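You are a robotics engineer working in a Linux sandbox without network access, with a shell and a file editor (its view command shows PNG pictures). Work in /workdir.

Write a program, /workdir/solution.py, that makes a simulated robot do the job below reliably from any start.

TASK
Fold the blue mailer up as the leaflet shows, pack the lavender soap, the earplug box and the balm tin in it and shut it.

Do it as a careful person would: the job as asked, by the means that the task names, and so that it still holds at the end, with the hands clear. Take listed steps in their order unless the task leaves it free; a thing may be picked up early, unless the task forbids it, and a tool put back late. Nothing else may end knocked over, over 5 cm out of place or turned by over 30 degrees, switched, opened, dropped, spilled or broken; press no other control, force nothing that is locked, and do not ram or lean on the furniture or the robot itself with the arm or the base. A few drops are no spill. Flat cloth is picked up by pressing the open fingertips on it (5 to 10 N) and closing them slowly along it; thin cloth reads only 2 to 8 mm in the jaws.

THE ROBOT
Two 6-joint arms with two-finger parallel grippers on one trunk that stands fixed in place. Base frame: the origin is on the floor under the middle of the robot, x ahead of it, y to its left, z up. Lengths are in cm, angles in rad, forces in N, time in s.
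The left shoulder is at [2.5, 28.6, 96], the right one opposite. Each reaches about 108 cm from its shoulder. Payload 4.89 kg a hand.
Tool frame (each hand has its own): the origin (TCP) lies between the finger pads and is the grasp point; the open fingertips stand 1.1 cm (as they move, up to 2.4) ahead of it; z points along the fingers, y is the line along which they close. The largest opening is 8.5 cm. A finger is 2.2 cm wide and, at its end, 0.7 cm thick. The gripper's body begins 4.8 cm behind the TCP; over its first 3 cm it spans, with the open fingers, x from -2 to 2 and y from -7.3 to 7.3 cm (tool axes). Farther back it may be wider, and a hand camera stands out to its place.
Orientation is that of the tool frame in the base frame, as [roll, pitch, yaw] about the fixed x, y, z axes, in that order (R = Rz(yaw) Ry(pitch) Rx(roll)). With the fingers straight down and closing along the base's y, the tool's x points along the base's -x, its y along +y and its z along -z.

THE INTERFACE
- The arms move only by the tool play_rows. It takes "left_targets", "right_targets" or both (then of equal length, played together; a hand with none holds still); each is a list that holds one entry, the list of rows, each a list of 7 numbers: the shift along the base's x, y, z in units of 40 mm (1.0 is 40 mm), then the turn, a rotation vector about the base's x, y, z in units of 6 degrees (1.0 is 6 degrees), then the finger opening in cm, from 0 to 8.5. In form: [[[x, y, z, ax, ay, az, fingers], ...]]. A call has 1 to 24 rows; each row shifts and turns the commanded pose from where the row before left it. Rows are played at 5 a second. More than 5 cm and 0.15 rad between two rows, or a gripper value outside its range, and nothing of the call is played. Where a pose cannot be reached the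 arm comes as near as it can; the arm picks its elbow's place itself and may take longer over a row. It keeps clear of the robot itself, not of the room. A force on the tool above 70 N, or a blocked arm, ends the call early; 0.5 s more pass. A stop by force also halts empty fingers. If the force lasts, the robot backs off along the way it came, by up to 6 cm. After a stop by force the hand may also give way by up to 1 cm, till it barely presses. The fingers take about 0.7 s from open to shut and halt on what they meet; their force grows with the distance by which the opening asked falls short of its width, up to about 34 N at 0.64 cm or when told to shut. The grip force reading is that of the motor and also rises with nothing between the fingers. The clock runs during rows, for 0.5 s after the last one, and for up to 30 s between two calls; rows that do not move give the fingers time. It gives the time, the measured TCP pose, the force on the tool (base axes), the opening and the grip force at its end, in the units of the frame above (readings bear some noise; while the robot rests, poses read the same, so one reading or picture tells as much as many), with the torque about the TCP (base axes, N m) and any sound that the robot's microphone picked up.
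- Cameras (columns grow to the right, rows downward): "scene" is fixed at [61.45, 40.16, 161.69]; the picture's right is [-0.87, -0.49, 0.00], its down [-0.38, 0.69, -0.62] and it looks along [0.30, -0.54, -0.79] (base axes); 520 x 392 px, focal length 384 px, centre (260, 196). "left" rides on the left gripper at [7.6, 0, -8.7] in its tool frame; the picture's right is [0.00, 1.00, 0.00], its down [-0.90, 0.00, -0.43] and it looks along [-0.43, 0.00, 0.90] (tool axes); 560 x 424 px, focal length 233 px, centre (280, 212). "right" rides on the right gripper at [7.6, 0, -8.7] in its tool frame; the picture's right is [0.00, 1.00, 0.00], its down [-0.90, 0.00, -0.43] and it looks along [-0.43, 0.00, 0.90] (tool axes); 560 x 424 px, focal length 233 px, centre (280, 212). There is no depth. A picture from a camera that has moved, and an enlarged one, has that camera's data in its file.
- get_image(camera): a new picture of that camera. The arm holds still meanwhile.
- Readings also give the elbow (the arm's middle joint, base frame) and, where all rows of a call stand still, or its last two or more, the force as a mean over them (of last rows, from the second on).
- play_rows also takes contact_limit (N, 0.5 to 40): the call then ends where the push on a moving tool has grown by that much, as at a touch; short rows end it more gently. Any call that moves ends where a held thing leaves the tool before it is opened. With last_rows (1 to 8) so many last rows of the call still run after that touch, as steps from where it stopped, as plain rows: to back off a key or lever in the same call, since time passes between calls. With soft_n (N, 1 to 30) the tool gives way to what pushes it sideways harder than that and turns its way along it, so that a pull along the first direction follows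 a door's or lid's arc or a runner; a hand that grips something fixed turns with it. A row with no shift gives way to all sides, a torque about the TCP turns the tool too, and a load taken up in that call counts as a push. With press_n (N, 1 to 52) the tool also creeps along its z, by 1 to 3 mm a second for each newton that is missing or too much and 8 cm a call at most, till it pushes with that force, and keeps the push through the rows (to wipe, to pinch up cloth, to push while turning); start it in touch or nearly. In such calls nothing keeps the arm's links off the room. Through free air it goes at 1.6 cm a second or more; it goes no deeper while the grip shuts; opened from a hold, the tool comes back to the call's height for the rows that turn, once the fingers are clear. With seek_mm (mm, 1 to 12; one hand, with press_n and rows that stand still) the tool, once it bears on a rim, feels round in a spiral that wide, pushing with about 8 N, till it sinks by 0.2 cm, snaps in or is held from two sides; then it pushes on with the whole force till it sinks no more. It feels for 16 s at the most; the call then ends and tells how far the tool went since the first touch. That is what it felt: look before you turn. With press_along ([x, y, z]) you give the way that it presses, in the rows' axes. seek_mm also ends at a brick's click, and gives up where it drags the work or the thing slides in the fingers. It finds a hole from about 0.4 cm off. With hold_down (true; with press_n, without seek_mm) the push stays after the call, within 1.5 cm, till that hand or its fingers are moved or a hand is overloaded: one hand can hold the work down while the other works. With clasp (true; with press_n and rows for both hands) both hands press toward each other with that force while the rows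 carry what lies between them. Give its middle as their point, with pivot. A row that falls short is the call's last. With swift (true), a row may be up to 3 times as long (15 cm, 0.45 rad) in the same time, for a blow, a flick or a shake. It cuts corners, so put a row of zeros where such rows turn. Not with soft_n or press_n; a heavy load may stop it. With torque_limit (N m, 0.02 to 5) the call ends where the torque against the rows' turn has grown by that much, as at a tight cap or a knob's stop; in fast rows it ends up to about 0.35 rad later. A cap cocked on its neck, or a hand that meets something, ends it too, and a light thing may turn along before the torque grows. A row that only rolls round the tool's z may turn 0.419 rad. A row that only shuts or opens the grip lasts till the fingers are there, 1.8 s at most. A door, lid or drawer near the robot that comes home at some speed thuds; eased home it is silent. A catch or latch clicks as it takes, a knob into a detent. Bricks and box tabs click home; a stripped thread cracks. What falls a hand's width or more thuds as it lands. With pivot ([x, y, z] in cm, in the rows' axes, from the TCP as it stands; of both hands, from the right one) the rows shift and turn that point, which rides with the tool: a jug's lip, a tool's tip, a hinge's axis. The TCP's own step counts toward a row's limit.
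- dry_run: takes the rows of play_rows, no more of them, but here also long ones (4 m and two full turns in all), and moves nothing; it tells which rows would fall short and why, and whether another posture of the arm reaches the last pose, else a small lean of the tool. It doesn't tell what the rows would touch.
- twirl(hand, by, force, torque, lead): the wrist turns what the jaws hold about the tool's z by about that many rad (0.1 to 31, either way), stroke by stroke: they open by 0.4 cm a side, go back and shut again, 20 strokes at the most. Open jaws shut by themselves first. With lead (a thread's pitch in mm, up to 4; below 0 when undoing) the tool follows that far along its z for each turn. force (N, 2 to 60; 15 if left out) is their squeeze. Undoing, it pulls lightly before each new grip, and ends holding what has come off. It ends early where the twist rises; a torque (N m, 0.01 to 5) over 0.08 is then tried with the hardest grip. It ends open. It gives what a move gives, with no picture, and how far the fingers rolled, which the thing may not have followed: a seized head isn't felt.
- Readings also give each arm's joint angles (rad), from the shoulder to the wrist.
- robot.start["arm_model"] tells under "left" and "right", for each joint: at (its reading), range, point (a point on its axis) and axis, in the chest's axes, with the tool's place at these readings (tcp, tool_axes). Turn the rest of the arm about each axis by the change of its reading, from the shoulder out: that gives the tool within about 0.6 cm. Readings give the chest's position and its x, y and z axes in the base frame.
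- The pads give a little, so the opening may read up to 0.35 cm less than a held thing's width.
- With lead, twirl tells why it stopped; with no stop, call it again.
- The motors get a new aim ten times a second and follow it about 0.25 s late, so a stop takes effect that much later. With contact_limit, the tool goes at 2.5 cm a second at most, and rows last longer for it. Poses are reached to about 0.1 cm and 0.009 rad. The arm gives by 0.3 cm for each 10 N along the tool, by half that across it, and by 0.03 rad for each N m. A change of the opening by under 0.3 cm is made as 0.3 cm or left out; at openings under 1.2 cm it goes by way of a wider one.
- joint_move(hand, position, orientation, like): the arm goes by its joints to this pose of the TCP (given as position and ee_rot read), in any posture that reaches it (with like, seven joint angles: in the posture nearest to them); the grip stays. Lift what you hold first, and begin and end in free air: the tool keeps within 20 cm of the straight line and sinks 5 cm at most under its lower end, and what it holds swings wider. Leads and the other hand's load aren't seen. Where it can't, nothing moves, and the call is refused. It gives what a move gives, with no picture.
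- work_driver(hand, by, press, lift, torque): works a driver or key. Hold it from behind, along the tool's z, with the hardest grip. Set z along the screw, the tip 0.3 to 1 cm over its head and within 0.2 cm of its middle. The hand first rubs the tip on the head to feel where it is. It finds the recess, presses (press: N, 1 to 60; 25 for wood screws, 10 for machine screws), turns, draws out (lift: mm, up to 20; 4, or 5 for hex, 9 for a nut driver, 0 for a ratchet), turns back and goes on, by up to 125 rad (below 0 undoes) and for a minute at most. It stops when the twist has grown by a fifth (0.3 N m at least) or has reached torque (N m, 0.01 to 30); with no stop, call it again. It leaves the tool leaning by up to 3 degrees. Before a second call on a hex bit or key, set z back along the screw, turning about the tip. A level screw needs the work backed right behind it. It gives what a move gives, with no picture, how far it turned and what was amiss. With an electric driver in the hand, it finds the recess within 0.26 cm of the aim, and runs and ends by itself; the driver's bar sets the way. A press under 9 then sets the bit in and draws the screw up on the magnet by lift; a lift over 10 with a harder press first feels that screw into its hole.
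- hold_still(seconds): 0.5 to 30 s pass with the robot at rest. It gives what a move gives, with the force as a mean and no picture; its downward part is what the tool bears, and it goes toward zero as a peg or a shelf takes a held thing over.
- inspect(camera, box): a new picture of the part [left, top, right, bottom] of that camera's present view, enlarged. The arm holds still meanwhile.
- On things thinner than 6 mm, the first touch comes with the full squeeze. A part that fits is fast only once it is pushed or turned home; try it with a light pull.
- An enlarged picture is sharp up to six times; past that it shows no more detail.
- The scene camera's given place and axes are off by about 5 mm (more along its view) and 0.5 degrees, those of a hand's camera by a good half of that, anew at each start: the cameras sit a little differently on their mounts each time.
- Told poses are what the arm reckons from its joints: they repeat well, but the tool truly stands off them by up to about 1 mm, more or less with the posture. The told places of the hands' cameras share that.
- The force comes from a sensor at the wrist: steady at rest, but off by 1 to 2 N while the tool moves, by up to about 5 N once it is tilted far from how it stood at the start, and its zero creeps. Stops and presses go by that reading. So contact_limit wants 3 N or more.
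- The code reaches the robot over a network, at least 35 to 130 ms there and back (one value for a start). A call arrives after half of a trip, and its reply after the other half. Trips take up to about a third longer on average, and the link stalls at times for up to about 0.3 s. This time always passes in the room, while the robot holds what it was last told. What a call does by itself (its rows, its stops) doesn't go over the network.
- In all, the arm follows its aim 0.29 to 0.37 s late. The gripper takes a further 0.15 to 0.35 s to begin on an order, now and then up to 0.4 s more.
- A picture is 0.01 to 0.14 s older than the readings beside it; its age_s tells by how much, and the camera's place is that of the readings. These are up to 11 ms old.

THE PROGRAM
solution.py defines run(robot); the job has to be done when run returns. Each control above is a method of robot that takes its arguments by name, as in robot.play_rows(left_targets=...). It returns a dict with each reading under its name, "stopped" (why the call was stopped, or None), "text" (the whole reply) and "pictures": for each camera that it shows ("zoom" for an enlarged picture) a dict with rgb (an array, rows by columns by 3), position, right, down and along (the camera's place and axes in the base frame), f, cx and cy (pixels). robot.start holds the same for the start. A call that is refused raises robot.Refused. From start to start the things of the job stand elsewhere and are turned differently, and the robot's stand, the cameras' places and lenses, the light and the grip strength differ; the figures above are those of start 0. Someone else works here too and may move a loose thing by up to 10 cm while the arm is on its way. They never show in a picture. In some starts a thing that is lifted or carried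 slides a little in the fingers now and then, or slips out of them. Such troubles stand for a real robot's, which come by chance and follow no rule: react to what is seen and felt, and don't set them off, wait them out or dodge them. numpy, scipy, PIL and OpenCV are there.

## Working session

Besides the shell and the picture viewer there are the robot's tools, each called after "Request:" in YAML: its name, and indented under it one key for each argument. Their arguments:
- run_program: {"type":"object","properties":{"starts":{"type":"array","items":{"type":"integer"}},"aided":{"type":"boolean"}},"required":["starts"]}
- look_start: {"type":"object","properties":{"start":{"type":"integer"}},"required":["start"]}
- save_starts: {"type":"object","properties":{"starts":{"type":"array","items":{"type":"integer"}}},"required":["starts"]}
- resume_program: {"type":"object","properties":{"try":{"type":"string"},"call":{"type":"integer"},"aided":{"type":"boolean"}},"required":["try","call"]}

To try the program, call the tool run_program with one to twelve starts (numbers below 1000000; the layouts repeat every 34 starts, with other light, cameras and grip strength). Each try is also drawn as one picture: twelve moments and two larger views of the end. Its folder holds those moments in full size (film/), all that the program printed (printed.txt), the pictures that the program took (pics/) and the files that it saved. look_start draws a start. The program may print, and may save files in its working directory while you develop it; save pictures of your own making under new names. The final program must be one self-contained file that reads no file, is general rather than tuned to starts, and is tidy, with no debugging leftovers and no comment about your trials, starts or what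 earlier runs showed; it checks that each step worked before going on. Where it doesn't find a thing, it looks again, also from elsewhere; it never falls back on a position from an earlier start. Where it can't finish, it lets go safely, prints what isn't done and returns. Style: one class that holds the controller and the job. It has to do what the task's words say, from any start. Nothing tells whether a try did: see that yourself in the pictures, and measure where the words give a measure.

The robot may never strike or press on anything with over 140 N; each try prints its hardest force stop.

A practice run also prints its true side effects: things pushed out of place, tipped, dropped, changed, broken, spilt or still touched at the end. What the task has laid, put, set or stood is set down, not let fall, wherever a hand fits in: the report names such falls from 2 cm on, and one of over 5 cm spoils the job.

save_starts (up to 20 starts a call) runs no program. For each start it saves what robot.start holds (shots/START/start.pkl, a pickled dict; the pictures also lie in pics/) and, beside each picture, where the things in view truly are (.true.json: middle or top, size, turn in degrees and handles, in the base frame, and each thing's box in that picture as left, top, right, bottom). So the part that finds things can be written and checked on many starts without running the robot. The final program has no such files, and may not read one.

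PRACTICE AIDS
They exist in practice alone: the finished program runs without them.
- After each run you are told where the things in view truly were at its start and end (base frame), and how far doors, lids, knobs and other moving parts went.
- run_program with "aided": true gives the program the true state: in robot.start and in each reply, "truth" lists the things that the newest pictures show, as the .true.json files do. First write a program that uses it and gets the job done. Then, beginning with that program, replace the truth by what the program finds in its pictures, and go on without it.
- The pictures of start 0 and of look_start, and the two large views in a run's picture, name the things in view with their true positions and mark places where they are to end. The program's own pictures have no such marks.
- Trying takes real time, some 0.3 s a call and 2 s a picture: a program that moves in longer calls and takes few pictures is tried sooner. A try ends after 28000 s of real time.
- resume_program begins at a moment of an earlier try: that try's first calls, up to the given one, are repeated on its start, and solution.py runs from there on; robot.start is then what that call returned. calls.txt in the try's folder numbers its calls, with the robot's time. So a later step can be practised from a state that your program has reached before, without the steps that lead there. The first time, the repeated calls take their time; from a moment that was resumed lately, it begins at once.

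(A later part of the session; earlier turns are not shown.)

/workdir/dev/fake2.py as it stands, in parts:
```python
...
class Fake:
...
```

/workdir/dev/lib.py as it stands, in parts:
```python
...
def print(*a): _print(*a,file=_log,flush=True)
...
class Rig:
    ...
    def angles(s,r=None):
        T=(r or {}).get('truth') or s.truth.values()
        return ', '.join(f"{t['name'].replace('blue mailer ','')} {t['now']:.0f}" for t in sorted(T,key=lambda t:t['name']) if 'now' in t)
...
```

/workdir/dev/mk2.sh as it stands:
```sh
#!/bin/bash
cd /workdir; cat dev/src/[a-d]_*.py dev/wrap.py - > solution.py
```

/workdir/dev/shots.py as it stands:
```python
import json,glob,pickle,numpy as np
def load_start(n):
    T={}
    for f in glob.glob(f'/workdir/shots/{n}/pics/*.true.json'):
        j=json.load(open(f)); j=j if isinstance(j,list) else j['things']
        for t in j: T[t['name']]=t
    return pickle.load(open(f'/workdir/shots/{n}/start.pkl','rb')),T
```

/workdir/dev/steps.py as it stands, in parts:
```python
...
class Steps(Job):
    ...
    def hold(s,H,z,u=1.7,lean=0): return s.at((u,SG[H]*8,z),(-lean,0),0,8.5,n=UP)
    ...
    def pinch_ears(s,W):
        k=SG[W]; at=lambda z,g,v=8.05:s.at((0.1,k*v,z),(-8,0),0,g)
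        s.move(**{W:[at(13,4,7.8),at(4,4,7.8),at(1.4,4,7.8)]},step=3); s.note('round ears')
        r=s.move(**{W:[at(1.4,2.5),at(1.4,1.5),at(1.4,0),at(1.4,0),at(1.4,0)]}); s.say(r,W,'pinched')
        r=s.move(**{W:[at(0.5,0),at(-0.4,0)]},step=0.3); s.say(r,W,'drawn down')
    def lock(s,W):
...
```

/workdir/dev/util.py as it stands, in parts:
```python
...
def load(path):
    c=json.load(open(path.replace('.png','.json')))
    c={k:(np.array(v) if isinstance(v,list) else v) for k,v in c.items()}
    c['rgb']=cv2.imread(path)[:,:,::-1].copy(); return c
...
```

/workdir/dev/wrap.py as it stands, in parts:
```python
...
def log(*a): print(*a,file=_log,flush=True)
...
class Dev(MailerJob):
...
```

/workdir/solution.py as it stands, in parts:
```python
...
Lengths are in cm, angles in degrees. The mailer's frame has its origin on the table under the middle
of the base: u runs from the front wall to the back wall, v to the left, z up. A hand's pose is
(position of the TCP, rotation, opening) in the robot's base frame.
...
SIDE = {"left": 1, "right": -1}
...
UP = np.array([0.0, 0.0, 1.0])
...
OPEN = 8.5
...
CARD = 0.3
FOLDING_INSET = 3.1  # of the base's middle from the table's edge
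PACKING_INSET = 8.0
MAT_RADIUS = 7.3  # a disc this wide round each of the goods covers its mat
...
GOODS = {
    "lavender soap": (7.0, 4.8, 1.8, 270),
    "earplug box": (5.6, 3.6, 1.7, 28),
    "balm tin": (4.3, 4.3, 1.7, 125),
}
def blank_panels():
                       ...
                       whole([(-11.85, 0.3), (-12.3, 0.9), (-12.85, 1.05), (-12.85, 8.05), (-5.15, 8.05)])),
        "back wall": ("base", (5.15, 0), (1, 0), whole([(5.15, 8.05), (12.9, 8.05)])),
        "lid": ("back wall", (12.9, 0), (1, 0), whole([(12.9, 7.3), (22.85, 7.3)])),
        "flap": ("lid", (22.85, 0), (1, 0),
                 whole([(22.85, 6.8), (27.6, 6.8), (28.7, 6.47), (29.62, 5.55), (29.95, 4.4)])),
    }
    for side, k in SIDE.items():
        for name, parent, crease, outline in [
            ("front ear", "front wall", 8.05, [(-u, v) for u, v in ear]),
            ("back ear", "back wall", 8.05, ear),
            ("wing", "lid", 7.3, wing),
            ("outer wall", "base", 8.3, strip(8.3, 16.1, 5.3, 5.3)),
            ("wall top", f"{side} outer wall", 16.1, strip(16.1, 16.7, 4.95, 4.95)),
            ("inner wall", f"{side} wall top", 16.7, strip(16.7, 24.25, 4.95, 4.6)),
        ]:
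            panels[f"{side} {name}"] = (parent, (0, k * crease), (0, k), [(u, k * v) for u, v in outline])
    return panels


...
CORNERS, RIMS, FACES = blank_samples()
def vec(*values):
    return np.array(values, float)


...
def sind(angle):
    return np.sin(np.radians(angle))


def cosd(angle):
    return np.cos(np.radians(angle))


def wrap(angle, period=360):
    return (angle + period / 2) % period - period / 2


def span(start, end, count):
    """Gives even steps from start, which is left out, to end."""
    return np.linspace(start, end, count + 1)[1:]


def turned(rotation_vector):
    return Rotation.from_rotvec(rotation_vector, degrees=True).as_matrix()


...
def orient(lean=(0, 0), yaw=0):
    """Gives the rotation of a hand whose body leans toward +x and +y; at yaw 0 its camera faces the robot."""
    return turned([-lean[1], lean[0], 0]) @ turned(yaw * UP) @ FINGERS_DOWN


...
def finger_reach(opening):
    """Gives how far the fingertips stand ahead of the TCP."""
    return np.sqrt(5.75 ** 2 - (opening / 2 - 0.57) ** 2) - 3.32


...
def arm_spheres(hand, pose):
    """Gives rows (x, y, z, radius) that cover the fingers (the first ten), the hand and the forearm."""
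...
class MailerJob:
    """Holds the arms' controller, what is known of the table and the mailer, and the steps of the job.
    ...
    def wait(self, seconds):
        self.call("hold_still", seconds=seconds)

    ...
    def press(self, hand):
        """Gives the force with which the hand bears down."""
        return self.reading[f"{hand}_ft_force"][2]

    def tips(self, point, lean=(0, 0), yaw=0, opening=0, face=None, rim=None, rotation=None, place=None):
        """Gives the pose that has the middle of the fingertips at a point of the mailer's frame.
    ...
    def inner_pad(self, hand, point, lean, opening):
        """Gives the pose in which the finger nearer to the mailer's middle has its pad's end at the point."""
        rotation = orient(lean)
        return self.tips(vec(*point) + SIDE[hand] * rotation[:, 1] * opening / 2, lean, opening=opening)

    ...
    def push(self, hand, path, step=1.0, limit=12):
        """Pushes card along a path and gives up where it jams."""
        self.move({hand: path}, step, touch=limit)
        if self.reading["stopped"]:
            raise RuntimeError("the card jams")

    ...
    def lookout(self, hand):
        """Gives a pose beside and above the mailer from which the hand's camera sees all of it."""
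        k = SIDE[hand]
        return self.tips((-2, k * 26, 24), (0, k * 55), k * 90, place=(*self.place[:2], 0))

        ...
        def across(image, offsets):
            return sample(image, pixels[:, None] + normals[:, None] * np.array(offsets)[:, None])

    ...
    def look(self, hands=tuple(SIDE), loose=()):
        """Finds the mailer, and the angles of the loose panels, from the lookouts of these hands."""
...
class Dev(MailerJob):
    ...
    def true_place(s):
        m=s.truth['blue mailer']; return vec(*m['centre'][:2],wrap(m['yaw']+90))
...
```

```bash
cd /workdir/dev/src && cat > d_job.py <<'E'
    # ----- Bringing the blank to the table's edge -----

    def survey(self):
        """Finds the blank, the table's edge and the goods, and learns how the hands' cameras sit."""
        self.place = vec(78, -10, 0)
        self.search([self.picture(camera) for camera in ("scene", *SIDE)], 44, 180)
        square = (*self.place[:2], 0)
        views = [
            {hand: self.tips((-3, k * 14, 25), (-8, k * 20), -k * 90, place=square) for hand, k in SIDE.items()},
            {hand: self.tips((79 - square[0], k * 33, 28), (-3, k * 5), place=square) for hand, k in SIDE.items()},
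            {hand: self.lookout(hand) for hand in SIDE},
        ]
        pictures = []
        for view in views:
            self.move({hand: [pose] for hand, pose in view.items()})
            pictures += [self.picture(hand) for hand in SIDE]
        self.search(pictures, 12, 24)
        if self.fit(pictures, calibrate=True) < 0.7:
            raise RuntimeError("the blank isn't seen")
        pictures = [self.mounted(picture, self.mounts) for picture in pictures]
        self.find_edge(pictures)
        for name in GOODS:
            self.find_good(name, pictures)

    def folding_place(self):
        """Gives a place at the table's edge, as well between the arms as the goods and their mats allow."""
        room_for_hands = [(8.5, 20), (8.5, -20), (22, -17), (29, -17), (29, -10)]
        goods = np.array([good[:2] for good in self.goods.values()]).reshape(-1, 2)

        def clearance(place, outline):
            points = place[:2] + np.asarray(outline) @ turned(place[2] * UP)[:2, :2].T
            return np.linalg.norm(points[:, None] - goods[None], axis=2).min(initial=99)

        def cost(place):
            path = [self.place + (place - self.place) * share for share in span(0, 1.1, 8)]
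            least = min(clearance(place, room_for_hands), *(clearance(on_way, RIMS[:, 1:3]) for on_way in path))
            return 20 * max(0, MAT_RADIUS - least) + abs(place[1] + 4) + 0.5 * abs(place[1] - self.place[1])

        return min((vec(self.edge + FOLDING_INSET, y, 0) for y in np.arange(-30, 4.1)), key=cost)

    def slide_to_edge(self):
        """Drags the blank under two fingertips till its front overhangs the table's edge."""
        def fingers(height, place):
            unturn = turned(-place[2] * UP)
            return {hand: self.tips((2, 12 * k, height), face=UP, rotation=unturn @ orient((-10, 20 * k)), place=place)
                    for hand, k in SIDE.items()}

        def path(stops):
            return {hand: [fingers(*stop)[hand] for stop in stops] for hand in SIDE}

        goal = self.folding_place()
        for _ in range(6):
            way = goal - self.place
            if np.all(np.abs(way) < (0.35, 1.5, 1.5)):
                return
            end = self.place + 1.17 * way  # the fingertips creep over the card
            self.move(path([(8, self.place)]))
            self.confirm(SIDE)
            self.move(path([(1.2, self.place)]))
            self.move(path([(-0.25, self.place)]), 0.5)
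            self.move(path([(-0.25, self.place + (end - self.place) * share) for share in span(0, 1, 10)]), 2.5)
            self.move(path([(6, end)]))
            self.place = goal
            self.look()
        raise RuntimeError("the blank doesn't follow the fingers")

    # ----- Folding the tray -----

    def raise_back_wall(self):
        """The left hand tips the blank over the edge, so that the right one gets under the lid and lifts it."""
        def holder(u, height):
            return self.tips((u, 0, height), (-54, 0), opening=OPEN, face=UP)

        def slider(v, height):
            return self.tips((26, v, height), (0, -52), -90, face=UP)

        def lifter(angle, aside=0):
            def between(*values):
                return np.interp(angle, [60, 100, 118, 128], values)

            face, radius, v = vec(sind(angle), 0, -cosd(angle)), between(20, 20, 11, 6.3), between(4.8, 4.2, 2, 1)
            point = vec(5.15 + radius * cosd(angle), -v - aside, 0.15 + radius * sind(angle)) + 0.15 * face
            lean = between(0, 8, 20, 20), -between(52, 45, 15, 10)
            return self.tips(point, lean, -90, face=face, rim=(vec(0, -1, 0), 6.8 - v))

        start = self.angles["back wall"] - 12
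        if start < 5:
            self.slide_to_edge()
            self.move({"left": [holder(-9.7, 8)], "right": [slider(-11, 8)]})
            self.confirm(SIDE)
            self.move({"left": [holder(-9.7, 1.2)], "right": [slider(-10, 0.4)]})
            self.move({"left": [holder(-9.7, -1.1)]}, 0.6)
            self.move({"right": [slider(-5.6, 0.4)]}, 1.5)
            self.move({"left": [holder(-9.7, 1.5), holder(0.3, 1.5)]}, 2)
            start = 12
        else:
            self.move({"left": [holder(-6, 10), holder(0.3, 1.5)], "right": [lifter(start, 12), lifter(start)]})
        self.bear_down("left", holder(0.3, -0.9))
        self.move({"right": [lifter(angle) for angle in np.r_[span(start, 100, 12), span(100, 141, 14)]]}, 2.5)
        self.note("back wall over")
        self.wait(5)
        self.move({"right": [lifter(angle) for angle in (128, 118, 109, 100, 90, 80, 70, 60)] + [lifter(58, 12)]}, 4)
        self.move({"left": [holder(0, 4), holder(-6, 14)]})
        self.angles["back wall"] = 77
        self.look(loose=["back wall", "lid"])
        self.expect("back wall", 62, 100)

    def base_holder(self, height, u=0.0, lean=8):
        """Gives the pose in which the right hand holds the base and its side down with open fingers."""
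        return self.tips((u, -8, height), (-lean, 0), opening=OPEN, face=UP)

    def raise_front_wall(self):
        """The left hand hooks under the overhanging front wall while the right one holds the base down."""
        def hook(angle):
            radius = np.interp(angle, [0, 55, 135], [7.1, 5.8, 6.3])
            out, face = vec(-cosd(angle), 0, sind(angle)), vec(-sind(angle), 0, -cosd(angle))
            lean = np.interp(angle, [0, 90, 135], [-38, -45, -25]), 20
            return self.tips(vec(-5.15, 3, 0.15) + radius * out + 0.15 * face, lean, face=face, rim=(out, 7.7 - radius))

        self.move({"right": [self.base_holder(14, -1, 0), self.base_holder(8, -1, 0)],
                   "left": [self.tips((-14, 10, 14), (-25, 20))]})
        self.confirm(SIDE)
        self.move({"right": [self.base_holder(1.5, 1.7, 0)]})
        self.move({"left": [self.tips((-14.8, 3, height), (-36, 20)) for height in (3, -3.2)]})
        self.bear_down("right", self.base_holder(-0.9, 1.7, 0))
        self.move({"left": [hook(angle) for angle in np.r_[-12, span(-12, 132, 18), span(132, 141, 4)]]}, 1.5)
        self.note("front wall over")
        self.wait(5)
        self.move({"left": [hook(angle) for angle in span(141, 60, 6)] + [self.tips((-14, 10, 14), (-25, 20))]}, 3)
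        self.move({"right": [self.base_holder(1.5, 1.7, 0), self.base_holder(14, -1, 0)]})
        self.angles["front wall"] = 78
        self.look(loose=["front wall"])
        self.expect("front wall", 62, 100)

    def fold_ears(self, hand):
        """Sweeps the front and the back ear on the hand's side right round, so that they stay across."""
        k = SIDE[hand]

        def beside(u, v, height):
            return self.tips((u, k * v, height), (0, k * 54))

        def pusher(angle):
            out, inward = vec(0, k, 0), vec(-end * sind(wall), 0, 0)
            face = sind(angle) * out - cosd(angle) * inward
            point = vec(end * (5.15 + 1.3 * cosd(wall)), k * 8.05, 1.4) + 3.4 * (cosd(angle) * out + sind(angle) * inward)
            swing = np.interp(angle, [80, 150], [0, 12])
            return self.tips(point + 0.15 * face, 54 * vec(-end * sind(swing), k * cosd(swing)), k * end * swing, face=face)

        for name, end in (("front", -1), ("back", 1)):
            wall = self.angles[f"{name} wall"]
            self.move({hand: [beside(end * 9.5, 17, 9), beside(end * 9.5, 12.5, 2), pusher(-20)]})
            self.move({hand: [pusher(angle) for angle in span(-20, 172, 16)]}, 1)
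            self.note("ear over")
            self.wait(4)
            self.move({hand: [pusher(angle) for angle in span(172, 90, 5)] + [beside(0, 12, 2), beside(0, 18, 8)]}, 2)
            self.angles[f"{hand} {name} ear"] = 100

    def nudge_walls_in(self, hand):
        """Pushes the front and the back wall upright, to leave them as steep as their creases will hold."""
        k = SIDE[hand]

        def front(angle):
            point = (-5.3 - 6.3 * cosd(angle), k * 3, 6.3 * sind(angle))
            return self.tips(point, (-35, k * 25), face=(-sind(angle), 0, -cosd(angle)))

        def back(angle):
            point = (5.3 + 22.3 * cosd(angle), k * 4, 22.3 * sind(angle))
            return self.tips(point, (5, k * 45), face=(sind(angle), 0, -cosd(angle)))

        self.move({hand: [self.tips((-11, k * 16, 12), (-20, k * 30)), front(50)]})
        self.move({hand: [front(angle) for angle in (70, 85, 93)]}, 1)
        self.move({hand: [front(70), self.tips((-8, k * 16, 14), (-20, k * 30)), self.tips((2, k * 18, 24), (0, k * 45)),
                          self.tips((17, k * 14, 22), (5, k * 45)), back(58)]})
        self.move({hand: [back(angle) for angle in (70, 85, 96)]}, 2)
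        self.move({hand: [back(72), self.tips((12, k * 16, 24), (5, k * 45)), self.tips((-2, k * 20, 20), (-10, k * 30))]})

    def ear_holder(self, height, opening=0.0, v=8.05):
        """Gives the pose in which the left hand has the tips of both left ears between its fingers."""
        return self.tips((0.1, v, height), (-8, 0), opening=opening)

    def raise_side(self, hand):
        """Hooks under the overhanging corner of a side and lifts it, ending with the jaws astride it."""
        k = SIDE[hand]

        def hook(angle):
            u, face = np.interp(angle, [60, 90], [-4.5, -3]), vec(0, k * sind(angle), -cosd(angle))
            point = vec(u, k * (8.3 + 6.3 * cosd(angle)), 0.15 + 6.3 * sind(angle)) + 0.15 * face
            lean = np.interp(angle, [30, 90], [-40, -30]), k * np.interp(angle, [0, 90], [20, 35])
            return self.tips(point, lean, face=face, rim=(vec(-1, 0, 0), u + 5.3))

        self.move({hand: [self.tips((-8, k * 18, 14), (-25, k * 20)), self.tips((-7.5, k * 16, 6), (-30, k * 20)),
                          self.tips((-7.3, k * 14.5, -3), (-38, k * 20))]})
        self.move({hand: [hook(angle) for angle in np.r_[-6, span(-6, 15, 4), span(15, 92, 10)]]}, 1.5)
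        self.note("side up")
        self.move({hand: [self.inner_pad(hand, (-1, k * 9.9, 12.6), (-5, k * lean), opening)
                          for opening, lean in ((0, 20), (3.5, 8), (7, 0))]}, 2)

    def roll_in(self, hand):
        """Rolls a raised side's inner wall down over the ears and squeezes it till its tab clicks home."""
        def jaws(v, height, opening):
            return self.inner_pad(hand, (-1, SIDE[hand] * v, height), (-5, 0), opening)

        def roller(angle):
            v = 8 - 4.7 * sind(angle) + np.interp(angle, [0, 90, 110, 120, 180], [1.6, 0.4, 0, 0, -0.45])
            return jaws(v, 8 + 4.7 * cosd(angle) + 0.3 * sind(angle), np.interp(angle, [90, 120, 150], [7, 5.3, 3.3]))

        def astride(height, opening):
            return jaws(8.47 - max(opening, 0.9), height, opening)

        self.move({hand: [roller(angle) for angle in span(0, 150, 18)]}, 1)
        self.note("rolled")
        closing = [(3, 3.3), (2, 3), (1.6, 2.5), (1.6, 2), (1.6, 1.5), (1.6, 1)]
        heard = self.move({hand: [astride(*stop) for stop in closing for _ in range(3)]}, 1)
        for _ in range(4):
            self.note("astride")
            heard += self.move({hand: [astride(1.6, 1.3)] * 3 + [astride(0.4, 1.3)]}, 0.4)
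            self.note("seated")
            heard += self.move({hand: [astride(0.4, 0.3)] * 5})
            self.note("squeezed")
            if "click" in heard:
                self.locked.add(hand)
                self.angles.update({f"{hand} {name}": 90 for name in
                                    ("front ear", "back ear", "outer wall", "wall top", "inner wall")})
                return
        raise RuntimeError(f"the {hand} tab doesn't click")

    def lock_right_side(self):
        """The left hand folds its ears and holds the walls upright by them while the right side is closed."""
        self.move({"right": [self.base_holder(14), self.base_holder(9)]})
        self.confirm(["right"])
        self.move({"right": [self.base_holder(1.5)]})
        self.bear_down("right", self.base_holder(-0.9))
        self.fold_ears("left")
        self.nudge_walls_in("left")
        self.move({"left": [self.ear_holder(height, 4, 7.8) for height in (13, 4, 1.4)]}, 3)
        self.note("round ears")
        self.move({"left": [self.ear_holder(1.4, opening) for opening in (2.5, 1.5)]})
        if not 0.15 < self.grip("left", 0) < 0.8:
            raise RuntimeError("the left ears aren't across")
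        self.move({"left": [self.ear_holder(-0.4)]}, 0.3)
        self.note("drawn down")
        self.move({"right": [self.base_holder(3), self.base_holder(14)]})
        self.angles.update({"front wall": 90, "back wall": 90, "left front ear": 90, "left back ear": 90})
        self.look(["right"], ["front wall", "back wall"])
        self.fold_ears("right")
        self.raise_side("right")
        self.move({"left": [self.ear_holder(0.7)]}, 0.3)
        self.note("eased")
        self.roll_in("right")

    def lock_left_side(self):
        self.grip("left", 3)
        self.move({"left": [self.ear_holder(12, 3)]}, 3)
        self.look(["left"])
        self.raise_side("left")
        self.roll_in("left")

    def move_tray_back(self):
        """Carries the tray away from the edge by both its side walls."""
        def both(height, opening):
            return {hand: [self.tips((-1, 8 * k, height), (-8, 0), opening=opening)] for hand, k in SIDE.items()}

        for hand in SIDE:
            self.grip(hand, 3)
        self.move(both(4, 3), 2)
        self.move({hand: path * 5 for hand, path in both(4, 0).items()})
        self.note("both")
        self.move(both(4.5, 0), 1)
        self.place = vec(self.edge + PACKING_INSET, self.place[1], 0)
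        self.move(both(4.5, 0), 1.5)
        self.move(both(3.9, 0), 0.5)
        self.move({hand: path * 5 for hand, path in both(3.9, 3).items()})
        self.move(both(13, 3))
        self.look()

    # ----- Packing -----

    def pack(self, name):
        length, width, height, _ = GOODS[name]
        x, y, top, yaw = self.goods[name]
        hand = "left" if y > self.place[1] else "right"
        rotation = turned(wrap(yaw, 180) * UP * (length > width)) @ orient((-10, 0))

        def over(z, opening):
            return vec(x, y, z) - rotation[:, 2] * finger_reach(width), rotation, opening

        def inside(z, opening, v=0, u=0.3):
            return (*self.tips((u, SIDE[hand] * v, z), (-10, 0), opening=width)[:2], opening)

        level, tight, slack = top - height / 2 - 0.1, width - 0.5, width + 0.7
        self.move({hand: [over(level + 16, width + 2.4)]})
        self.picture(hand)
        self.move({hand: [over(level + 3, width + 2.4)]})
        self.picture(hand)
        self.move({hand: [over(level, width + 2.4)]}, 1)
        self.grip(hand, tight)
        self.note("gripped")
        self.move({hand: [over(level + 12, tight)]}, 3)
        z = CARD + sum(GOODS[below][2] for below in self.packed) + height / 2 - 0.1
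        self.move({hand: [inside(13, tight, 18, -3), inside(13, tight, 0, -1), inside(9.5, tight)]}, 3)
        self.picture(hand)
        self.move({hand: [inside(z + 1, tight)]}, 3)
        self.move({hand: [inside(z - 0.3, tight)]}, 0.3, touch=4)
        self.note("down")
        self.grip(hand, slack)
        self.move({hand: [inside(9.5, slack)]}, 3)
        self.picture(hand)
        self.move({hand: [inside(13, slack, 0, -1), inside(14, slack, 22, -5)]}, 3)
        self.packed.append(name)
        self.look()

    # ----- Shutting -----

    def wall_holder(self, hand, back, opening):
        return self.tips(vec(-1.8, SIDE[hand] * 8, 6) + back * vec(-sind(35), 0, cosd(35)), (-35, 0), opening=opening)

    def take_wall(self, hand):
        """Holds the tray by the top of a side wall, from the front, clear of the lid's wings."""
        self.move({hand: [self.tips((-8, SIDE[hand] * 16, 16), (-30, 0), opening=3), self.wall_holder(hand, 6, 3)]})
        self.confirm([hand])
        self.move({hand: [self.wall_holder(hand, 0, 3)]}, 2)
        if not 0.6 < self.grip(hand, 0) < 1.4:
            raise RuntimeError(f"the {hand} wall isn't between the fingers")
        position, rotation, _ = self.aim[hand]
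        self.move({hand: [(position - 0.25 * UP, rotation, 0)]})

    def leave_wall(self, hand):
        self.grip(hand, 3)
        self.move({hand: [self.wall_holder(hand, 6, 3), self.tips((-8, SIDE[hand] * 20, 16), (-20, SIDE[hand] * 20))]}, 3)

    def crease_flap(self):
        """The left hand turns the flap forward in its fingers and then pushes it farther down."""
        hinge = vec(5.15, 0, 17.85)

        def pinch(angle, opening, back=0):
            along, left = vec(-sind(angle), 0, cosd(angle)), vec(0, 1, 0)
            z, x = -(cosd(60) * along + sind(60) * left), sind(60) * along - cosd(60) * left
            point = hinge + 4 * along + 4 * left - back * z
            return self.tips(point, opening=opening, rotation=np.column_stack([x, np.cross(z, x), z]))

        def pusher(angle):
            face, radius = vec(cosd(angle), 0, sind(angle)), np.interp(angle, [50, 135], [6, 5.3])
            point = hinge + radius * vec(-sind(angle), 0, cosd(angle)) + vec(0, 1.5, 0) + 0.15 * face
            return self.tips(point, (np.interp(angle, [60, 135], [0, -20]), 25), face=face)

        self.take_wall("right")
        self.move({"left": [pinch(0, 4, 14), pinch(0, 4, 6), pinch(0, 4)]}, 3)
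        if self.grip("left", 0) < 0.15:
            raise RuntimeError("the flap isn't between the fingers")
        self.move({"left": [pinch(angle, 0) for angle in span(0, 82, 12)]})
        self.note("flap turned")
        self.wait(2)
        self.move({"left": [pinch(angle, 0) for angle in span(82, 52, 4)]})
        self.grip("left", 3)
        self.move({"left": [pinch(52, 3, 7), self.tips((-1, 12, 27), (0, 35), 20), self.tips((1, 1.5, 26), (0, 25))]}, 3)
        self.move({"left": [pusher(40)]}, 3)
        self.move({"left": [pusher(angle) for angle in span(40, 132, 14)]}, 1)
        self.note("flap over")
        self.wait(3)
        self.move({"left": [pusher(angle) for angle in span(132, 60, 5)] + [self.tips((-2, 16, 24), (0, 45))]}, 3)
        self.angles["flap"] = 72
        self.look(["left"], ["flap", "lid"])
        self.expect("flap", 55, 100)

    def crease_wing(self, hand):
        k = SIDE[hand]

        def beside(u, v):
            return self.tips((u, k * v, 13.5), (0, k * 63))

        def pusher(angle):
            face = vec(cosd(angle), k * sind(angle), 0)
            point = vec(5.15, k * 7.3, 13.2) + 5.2 * vec(-sind(angle), k * cosd(angle), 0) + 0.15 * face
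            return self.tips(point, (0, k * 63), face=face)

        if hand == "right":
            self.take_wall("left")
            self.leave_wall("right")
        self.move({hand: [beside(0, 19), beside(8.5, 17), pusher(-15)]})
        self.move({hand: [pusher(angle) for angle in span(-15, 160, 18)]}, 1.5)
        self.note("wing over")
        self.wait(3)
        self.move({hand: [pusher(angle) for angle in span(160, 75, 6)] + [beside(-1, 16)]}, 2)
        self.angles[f"{hand} wing"] = 86
        self.look([hand], [f"{hand} wing"])
        self.expect(f"{hand} wing", 75, 115)

    def shut(self):
        """The left hand lowers the lid and steers the flap in behind the front wall; the right one steadies."""
        hinge = vec(5.15, 0, 7.9)

        def along(angle):
            return vec(-sind(angle), 0, cosd(angle))

        def outside(angle):
            return vec(cosd(angle), 0, sind(angle))

        def steadier(height, out=0):
            return self.inner_pad("right", (-1, -8.15 - out, height), (0, -54), 2.5)

        def on_lid(lid, radius=7.5, off=0, lean=8):
            return self.tips(hinge + radius * along(lid) + (0.15 + off) * outside(lid), (lean, 8), face=outside(lid))

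        def on_flap(lid, flap, radius=4.5, off=0):
            point = hinge + 9.95 * along(lid) + radius * along(lid + flap) + (0.15 + off) * outside(lid + flap)
            return self.tips(point, (-15, 8), face=outside(lid + flap))

        self.leave_wall("left")
        self.look()
        self.move({"right": [steadier(10.5, 6)], "left": [self.tips((-2, 18, 26), (0, 20))]})
        self.confirm(["right"])
        self.move({"right": [steadier(9.2)]}, 3)
        self.bear_down("right", steadier(7.0))
        self.move({"left": [on_lid(0, 16, 1.5), on_lid(0, 7.5, 1.5)]})
        self.push("left", [on_lid(lid) for lid in span(0, 79, 14)])
        self.note("lid over")
        self.wait(3)
        self.move({"left": [on_lid(lid) for lid in span(79, 45, 5)]
                   + [on_lid(45, 9, 4), on_flap(50, 68, off=5), on_flap(50, 68, off=2)]}, 2)
        self.note("creased")
        steering = [(50, 68), (47, 80), (44, 92), (41, 105), (41, 118), (47, 118), (53, 118), (58, 118)]
        self.push("left", [on_flap(*angles) for angles in steering])
        self.note("steered")
        self.move({"left": [on_flap(58, 108), on_flap(56, 95), on_flap(56, 95, -2, 2), on_lid(56, 8, 3), on_lid(56, 8, 1)]},
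                  1.5)
        self.note("tucked")
        self.push("left", [on_lid(lid, 8, lean=4) for lid in span(56, 89, 8)])
        self.push("left", [on_lid(90, 8, off, 2) for off in (0, -0.2, -0.4)], limit=25)
        self.note("pressed")
        self.wait(5)
        self.move({"left": [on_lid(90, 8, 6, 2)]}, 1)
        self.move({"right": [steadier(9.2), steadier(12, 6)], "left": [self.tips((-5, 20, 20), (0, 20))]})
        self.angles.update({"lid": 90, "flap": 90, "left wing": 90, "right wing": 90})
        self.look(loose=["lid"])
        self.expect("lid", 84, 98)

    def bear_down(self, hand, pose):
        """Lowers a hand onto the card to hold it down."""
        free = self.press(hand)
        self.move({hand: [pose]}, 0.5)
        self.note("held")
        if self.press(hand) - free < 4:
            raise RuntimeError(f"the {hand} hand finds nothing to hold down")

    def expect(self, panel, least, most):
        if not least <= self.angles[panel] <= most:
            raise RuntimeError(f"the {panel} stands at {self.angles[panel]:.0f} degrees")

    def confirm(self, hands):
        for hand in hands:
            self.picture(hand)

    def find_edge(self, pictures):
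        pass

    def find_good(self, name, pictures):
        pass

    def steps(self):
        return [self.survey, self.raise_back_wall, self.raise_front_wall, self.lock_right_side, self.lock_left_side,
                self.move_tray_back, *(lambda name=name: self.pack(name) for name in GOODS), self.crease_flap,
                lambda: self.crease_wing("left"), lambda: self.crease_wing("right"), self.shut]
E
cat > /workdir/dev/reach.py <<'E'
"""whole job against a robot that only follows the rows: reach, table, hand gap, goods clearance"""
import sys,os; sys.path.insert(0,'/workdir/dev')
os.makedirs('/tmp/fk',exist_ok=True); os.chdir('/tmp/fk')
from fake2 import *
import solution as S, traceback
class T(S.Dev):
    def picture(s,c): return None
    def search(s,*a):
        if not hasattr(s,'found'): s.place=s.true_place(); s.found=1
    def fit(s,*a,**k): return 1
    def scan(s,*a): pass
    def mounted(s,p,m): return p
    def confirm(s,h): pass
    def note(s,*a): pass
    def call(s,c,**k): return S.MailerJob.call(s,c,**k)
    def find_edge(s,p): s.edge=s.E
    def find_good(s,name,*a,**k):
        t=s.truth[name]; s.goods[name]=S.vec(*t['centre'][:2],t['foot_top_z'][1],t['yaw']); return True
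    def bear_down(s,h,p): s.move({h:[p]},0.5)
    def grip(s,h,o):
        super().grip(h,o); return 0.7 if o==0 else o+0.5
    def move(s,*a,**k): return super().move(*a,**k)+'click'
    def check_clear(s,poses):
        where=[f.name+':'+str(f.lineno) for f in traceback.extract_stack() if f.filename.endswith('solution.py')][-2]
        try: super().check_clear(poses)
        except RuntimeError as e: s.err.setdefault((where,str(e)),0)
        if 'pack' in where: return
        for h,p in poses.items():
            C=S.arm_spheres(h,p)
            for n,g in s.goods.items():
                if n in s.packed: continue
                d=np.hypot(np.maximum(np.linalg.norm(C[:,:2]-g[:2],axis=1)-np.hypot(*S.GOODS[n][:2])/2,0),np.maximum(C[:,2]-g[2],0))-C[:,3]
                if d.min()<0.5: s.err.setdefault((where,'near '+n),0)
    def folding_place(s):
        g=super().folding_place()
        G=np.array([q[:2] for q in s.goods.values()])
        cl=lambda p:np.linalg.norm((p[:2]+S.RIMS[:,1:3]@S.turned(p[2]*S.UP)[:2,:2].T)[:,None]-G[None],axis=2).min()
        s.info='start %s goal %s clear %.1f -> %.1f'%(s.place,g,cl(s.place),min(cl(s.place+(g-s.place)*t) for t in np.linspace(0.1,1.1,11)))
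        return g
EDGE=json.load(open('/workdir/dev/edges.json')) if os.path.exists('/workdir/dev/edges.json') else {}
for n in map(int,sys.argv[1:] or range(34)):
    for E in ([EDGE[str(n)]] if str(n) in EDGE else (57,62)):
        s=T(Fake(n)); s.E=E; s.err={}
        for step in s.steps(): step()
        print(n,E,s.info,'t=%.0f'%s.reading['t'],[f'{a} {b}' for a,b in s.err],flush=True)
E
cd /workdir && dev/mk2.sh </dev/null && time python3 dev/reach.py 20 0 11 29
```

```text
20 57 start [73.8 -1.8  2. ] goal [60.1 -7.   0. ] clear 6.4 -> 6.9 t=450 ['grip:357 near lavender soap', 'grip:357 near earplug box', 'grip:357 near balm tin']
20 62 start [73.8 -1.8  2. ] goal [65.1 -5.   0. ] clear 6.4 -> 6.7 t=450 ['grip:357 near lavender soap', 'grip:357 near earplug box', 'grip:357 near balm tin']
0 57 start [ 73.2 -20.7  31. ] goal [ 60.1 -16.    0. ] clear 11.8 -> 7.9 t=451 ['grip:357 near lavender soap', 'grip:357 near earplug box', 'grip:357 near balm tin', "shut:920 the left arm can't reach there"]
0 62 start [ 73.2 -20.7  31. ] goal [ 65.1 -19.    0. ] clear 11.8 -> 7.8 t=450 ['grip:357 near lavender soap', 'grip:357 near earplug box', 'grip:357 near balm tin', "shut:920 the left arm can't reach there", "push:351 the left arm can't reach there", "shut:924 the left arm can't reach there"]
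11 57 start [ 72.5 -37.4  49. ] goal [ 60.1 -30.    0. ] clear 7.7 -> 7.2 t=448 ['fold_ears:657 near lavender soap', 'grip:357 near lavender soap', 'grip:357 near earplug box', 'grip:357 near balm tin', "shut:920 the left arm can't reach there", "push:351 the left arm can't reach there", "shut:924 the left arm can't reach there", "shut:930 the left arm can't reach there"]
11 62 start [ 72.5 -37.4  49. ] goal [ 65.1 -30.    0. ] clear 7.7 -> 3.5 t=446 ['fold_ears:657 near lavender soap', 'fold_ears:658 near lavender soap', "nudge_walls_in:678 the left arm can't reach there", "nudge_walls_in:680 the left arm can't reach there", 'grip:357 near lavender soap', "pack:806 the left arm can't reach there", "pack:808 the left arm can't reach there", "pack:809 the left arm can't reach there", "grip:357 the left arm can't reach there", "pack:812 the left arm can't reach there", "pack:814 the left arm can't reach there", 'grip:357 near earplug box', 'grip:357 near balm tin', "crease_flap:862 the left arm can't reach there", "shut:920 the left arm can't reach there", "push:351 the left arm can't reach there", "shut:924 the left arm can't reach there", "shut:930 the left arm can't reach there", "shut:937 the left arm can't reach there"]
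29 57 start [ 70.  -35.2 -21. ] goal [ 60.1 -30.    0. ] clear 6.6 -> 6.9 t=448 ['grip:357 near lavender soap', "pack:797 the left arm can't reach there", 'grip:357 near earplug box', 'grip:357 near balm tin', "shut:920 the left arm can't reach there", "push:351 the left arm can't reach there", "shut:924 the left arm can't reach there", "shut:930 the left arm can't reach there"]
29 62 start [ 70.  -35.2 -21. ] goal [ 65.1 -30.    0. ] clear 6.6 -> 6.5 t=447 ["nudge_walls_in:678 the left arm can't reach there", "nudge_walls_in:680 the left arm can't reach there", 'grip:357 near lavender soap', "pack:806 the left arm can't reach there", "pack:808 the left arm can't reach there", "pack:809 the left arm can't reach there", "grip:357 the left arm can't reach there", "pack:812 the left arm can't reach there", "pack:814 the left arm can't reach there", "pack:797 the left arm can't reach there", 'grip:357 near earplug box', 'grip:357 near balm tin', "crease_flap:862 the left arm can't reach there", "shut:920 the left arm can't reach there", "push:351 the left arm can't reach there", "shut:924 the left arm can't reach there", "shut:930 the left arm can't reach there", "shut:937 the left arm can't reach there"]
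real	0m10.666s
user	0m10.682s
sys	0m0.084s
```

```bash
cd /workdir && dev/mk2.sh <<'E'
def run(robot):
    s=Dev(robot)
    try: s.survey()
    except RuntimeError as e: log('ERR',e)
    s.note('end'); log(s.true_place()-s.place,s.mounts)
E
python3 dev/fake2.py 0 11 29 2>&1 | tail -5
```

```text
#12 t=11 end |  | d -0.1 -0.3 -0 | L 0 -0 -0 w0.00 R 0 0 -0 w0.00
[-0.07 -0.26 -0.22] {'left': array([-0., -0.,  0.,  0., -0., -0.]), 'right': array([ 0.  , -0.05,  0.25,  0.15, -0.03, -0.02])}
#12 t=10 end |  | d 0.2 -0.1 0 | L 0 0 0 w0.00 R -0 -0 0 w0.00
[ 0.19 -0.06  0.35] {'left': array([-0.16,  0.14, -0.95, -0.19,  0.06, -0.17]), 'right': array([ 0.18,  0.01, -0.54,  0.08,  0.02,  0.29])}
```

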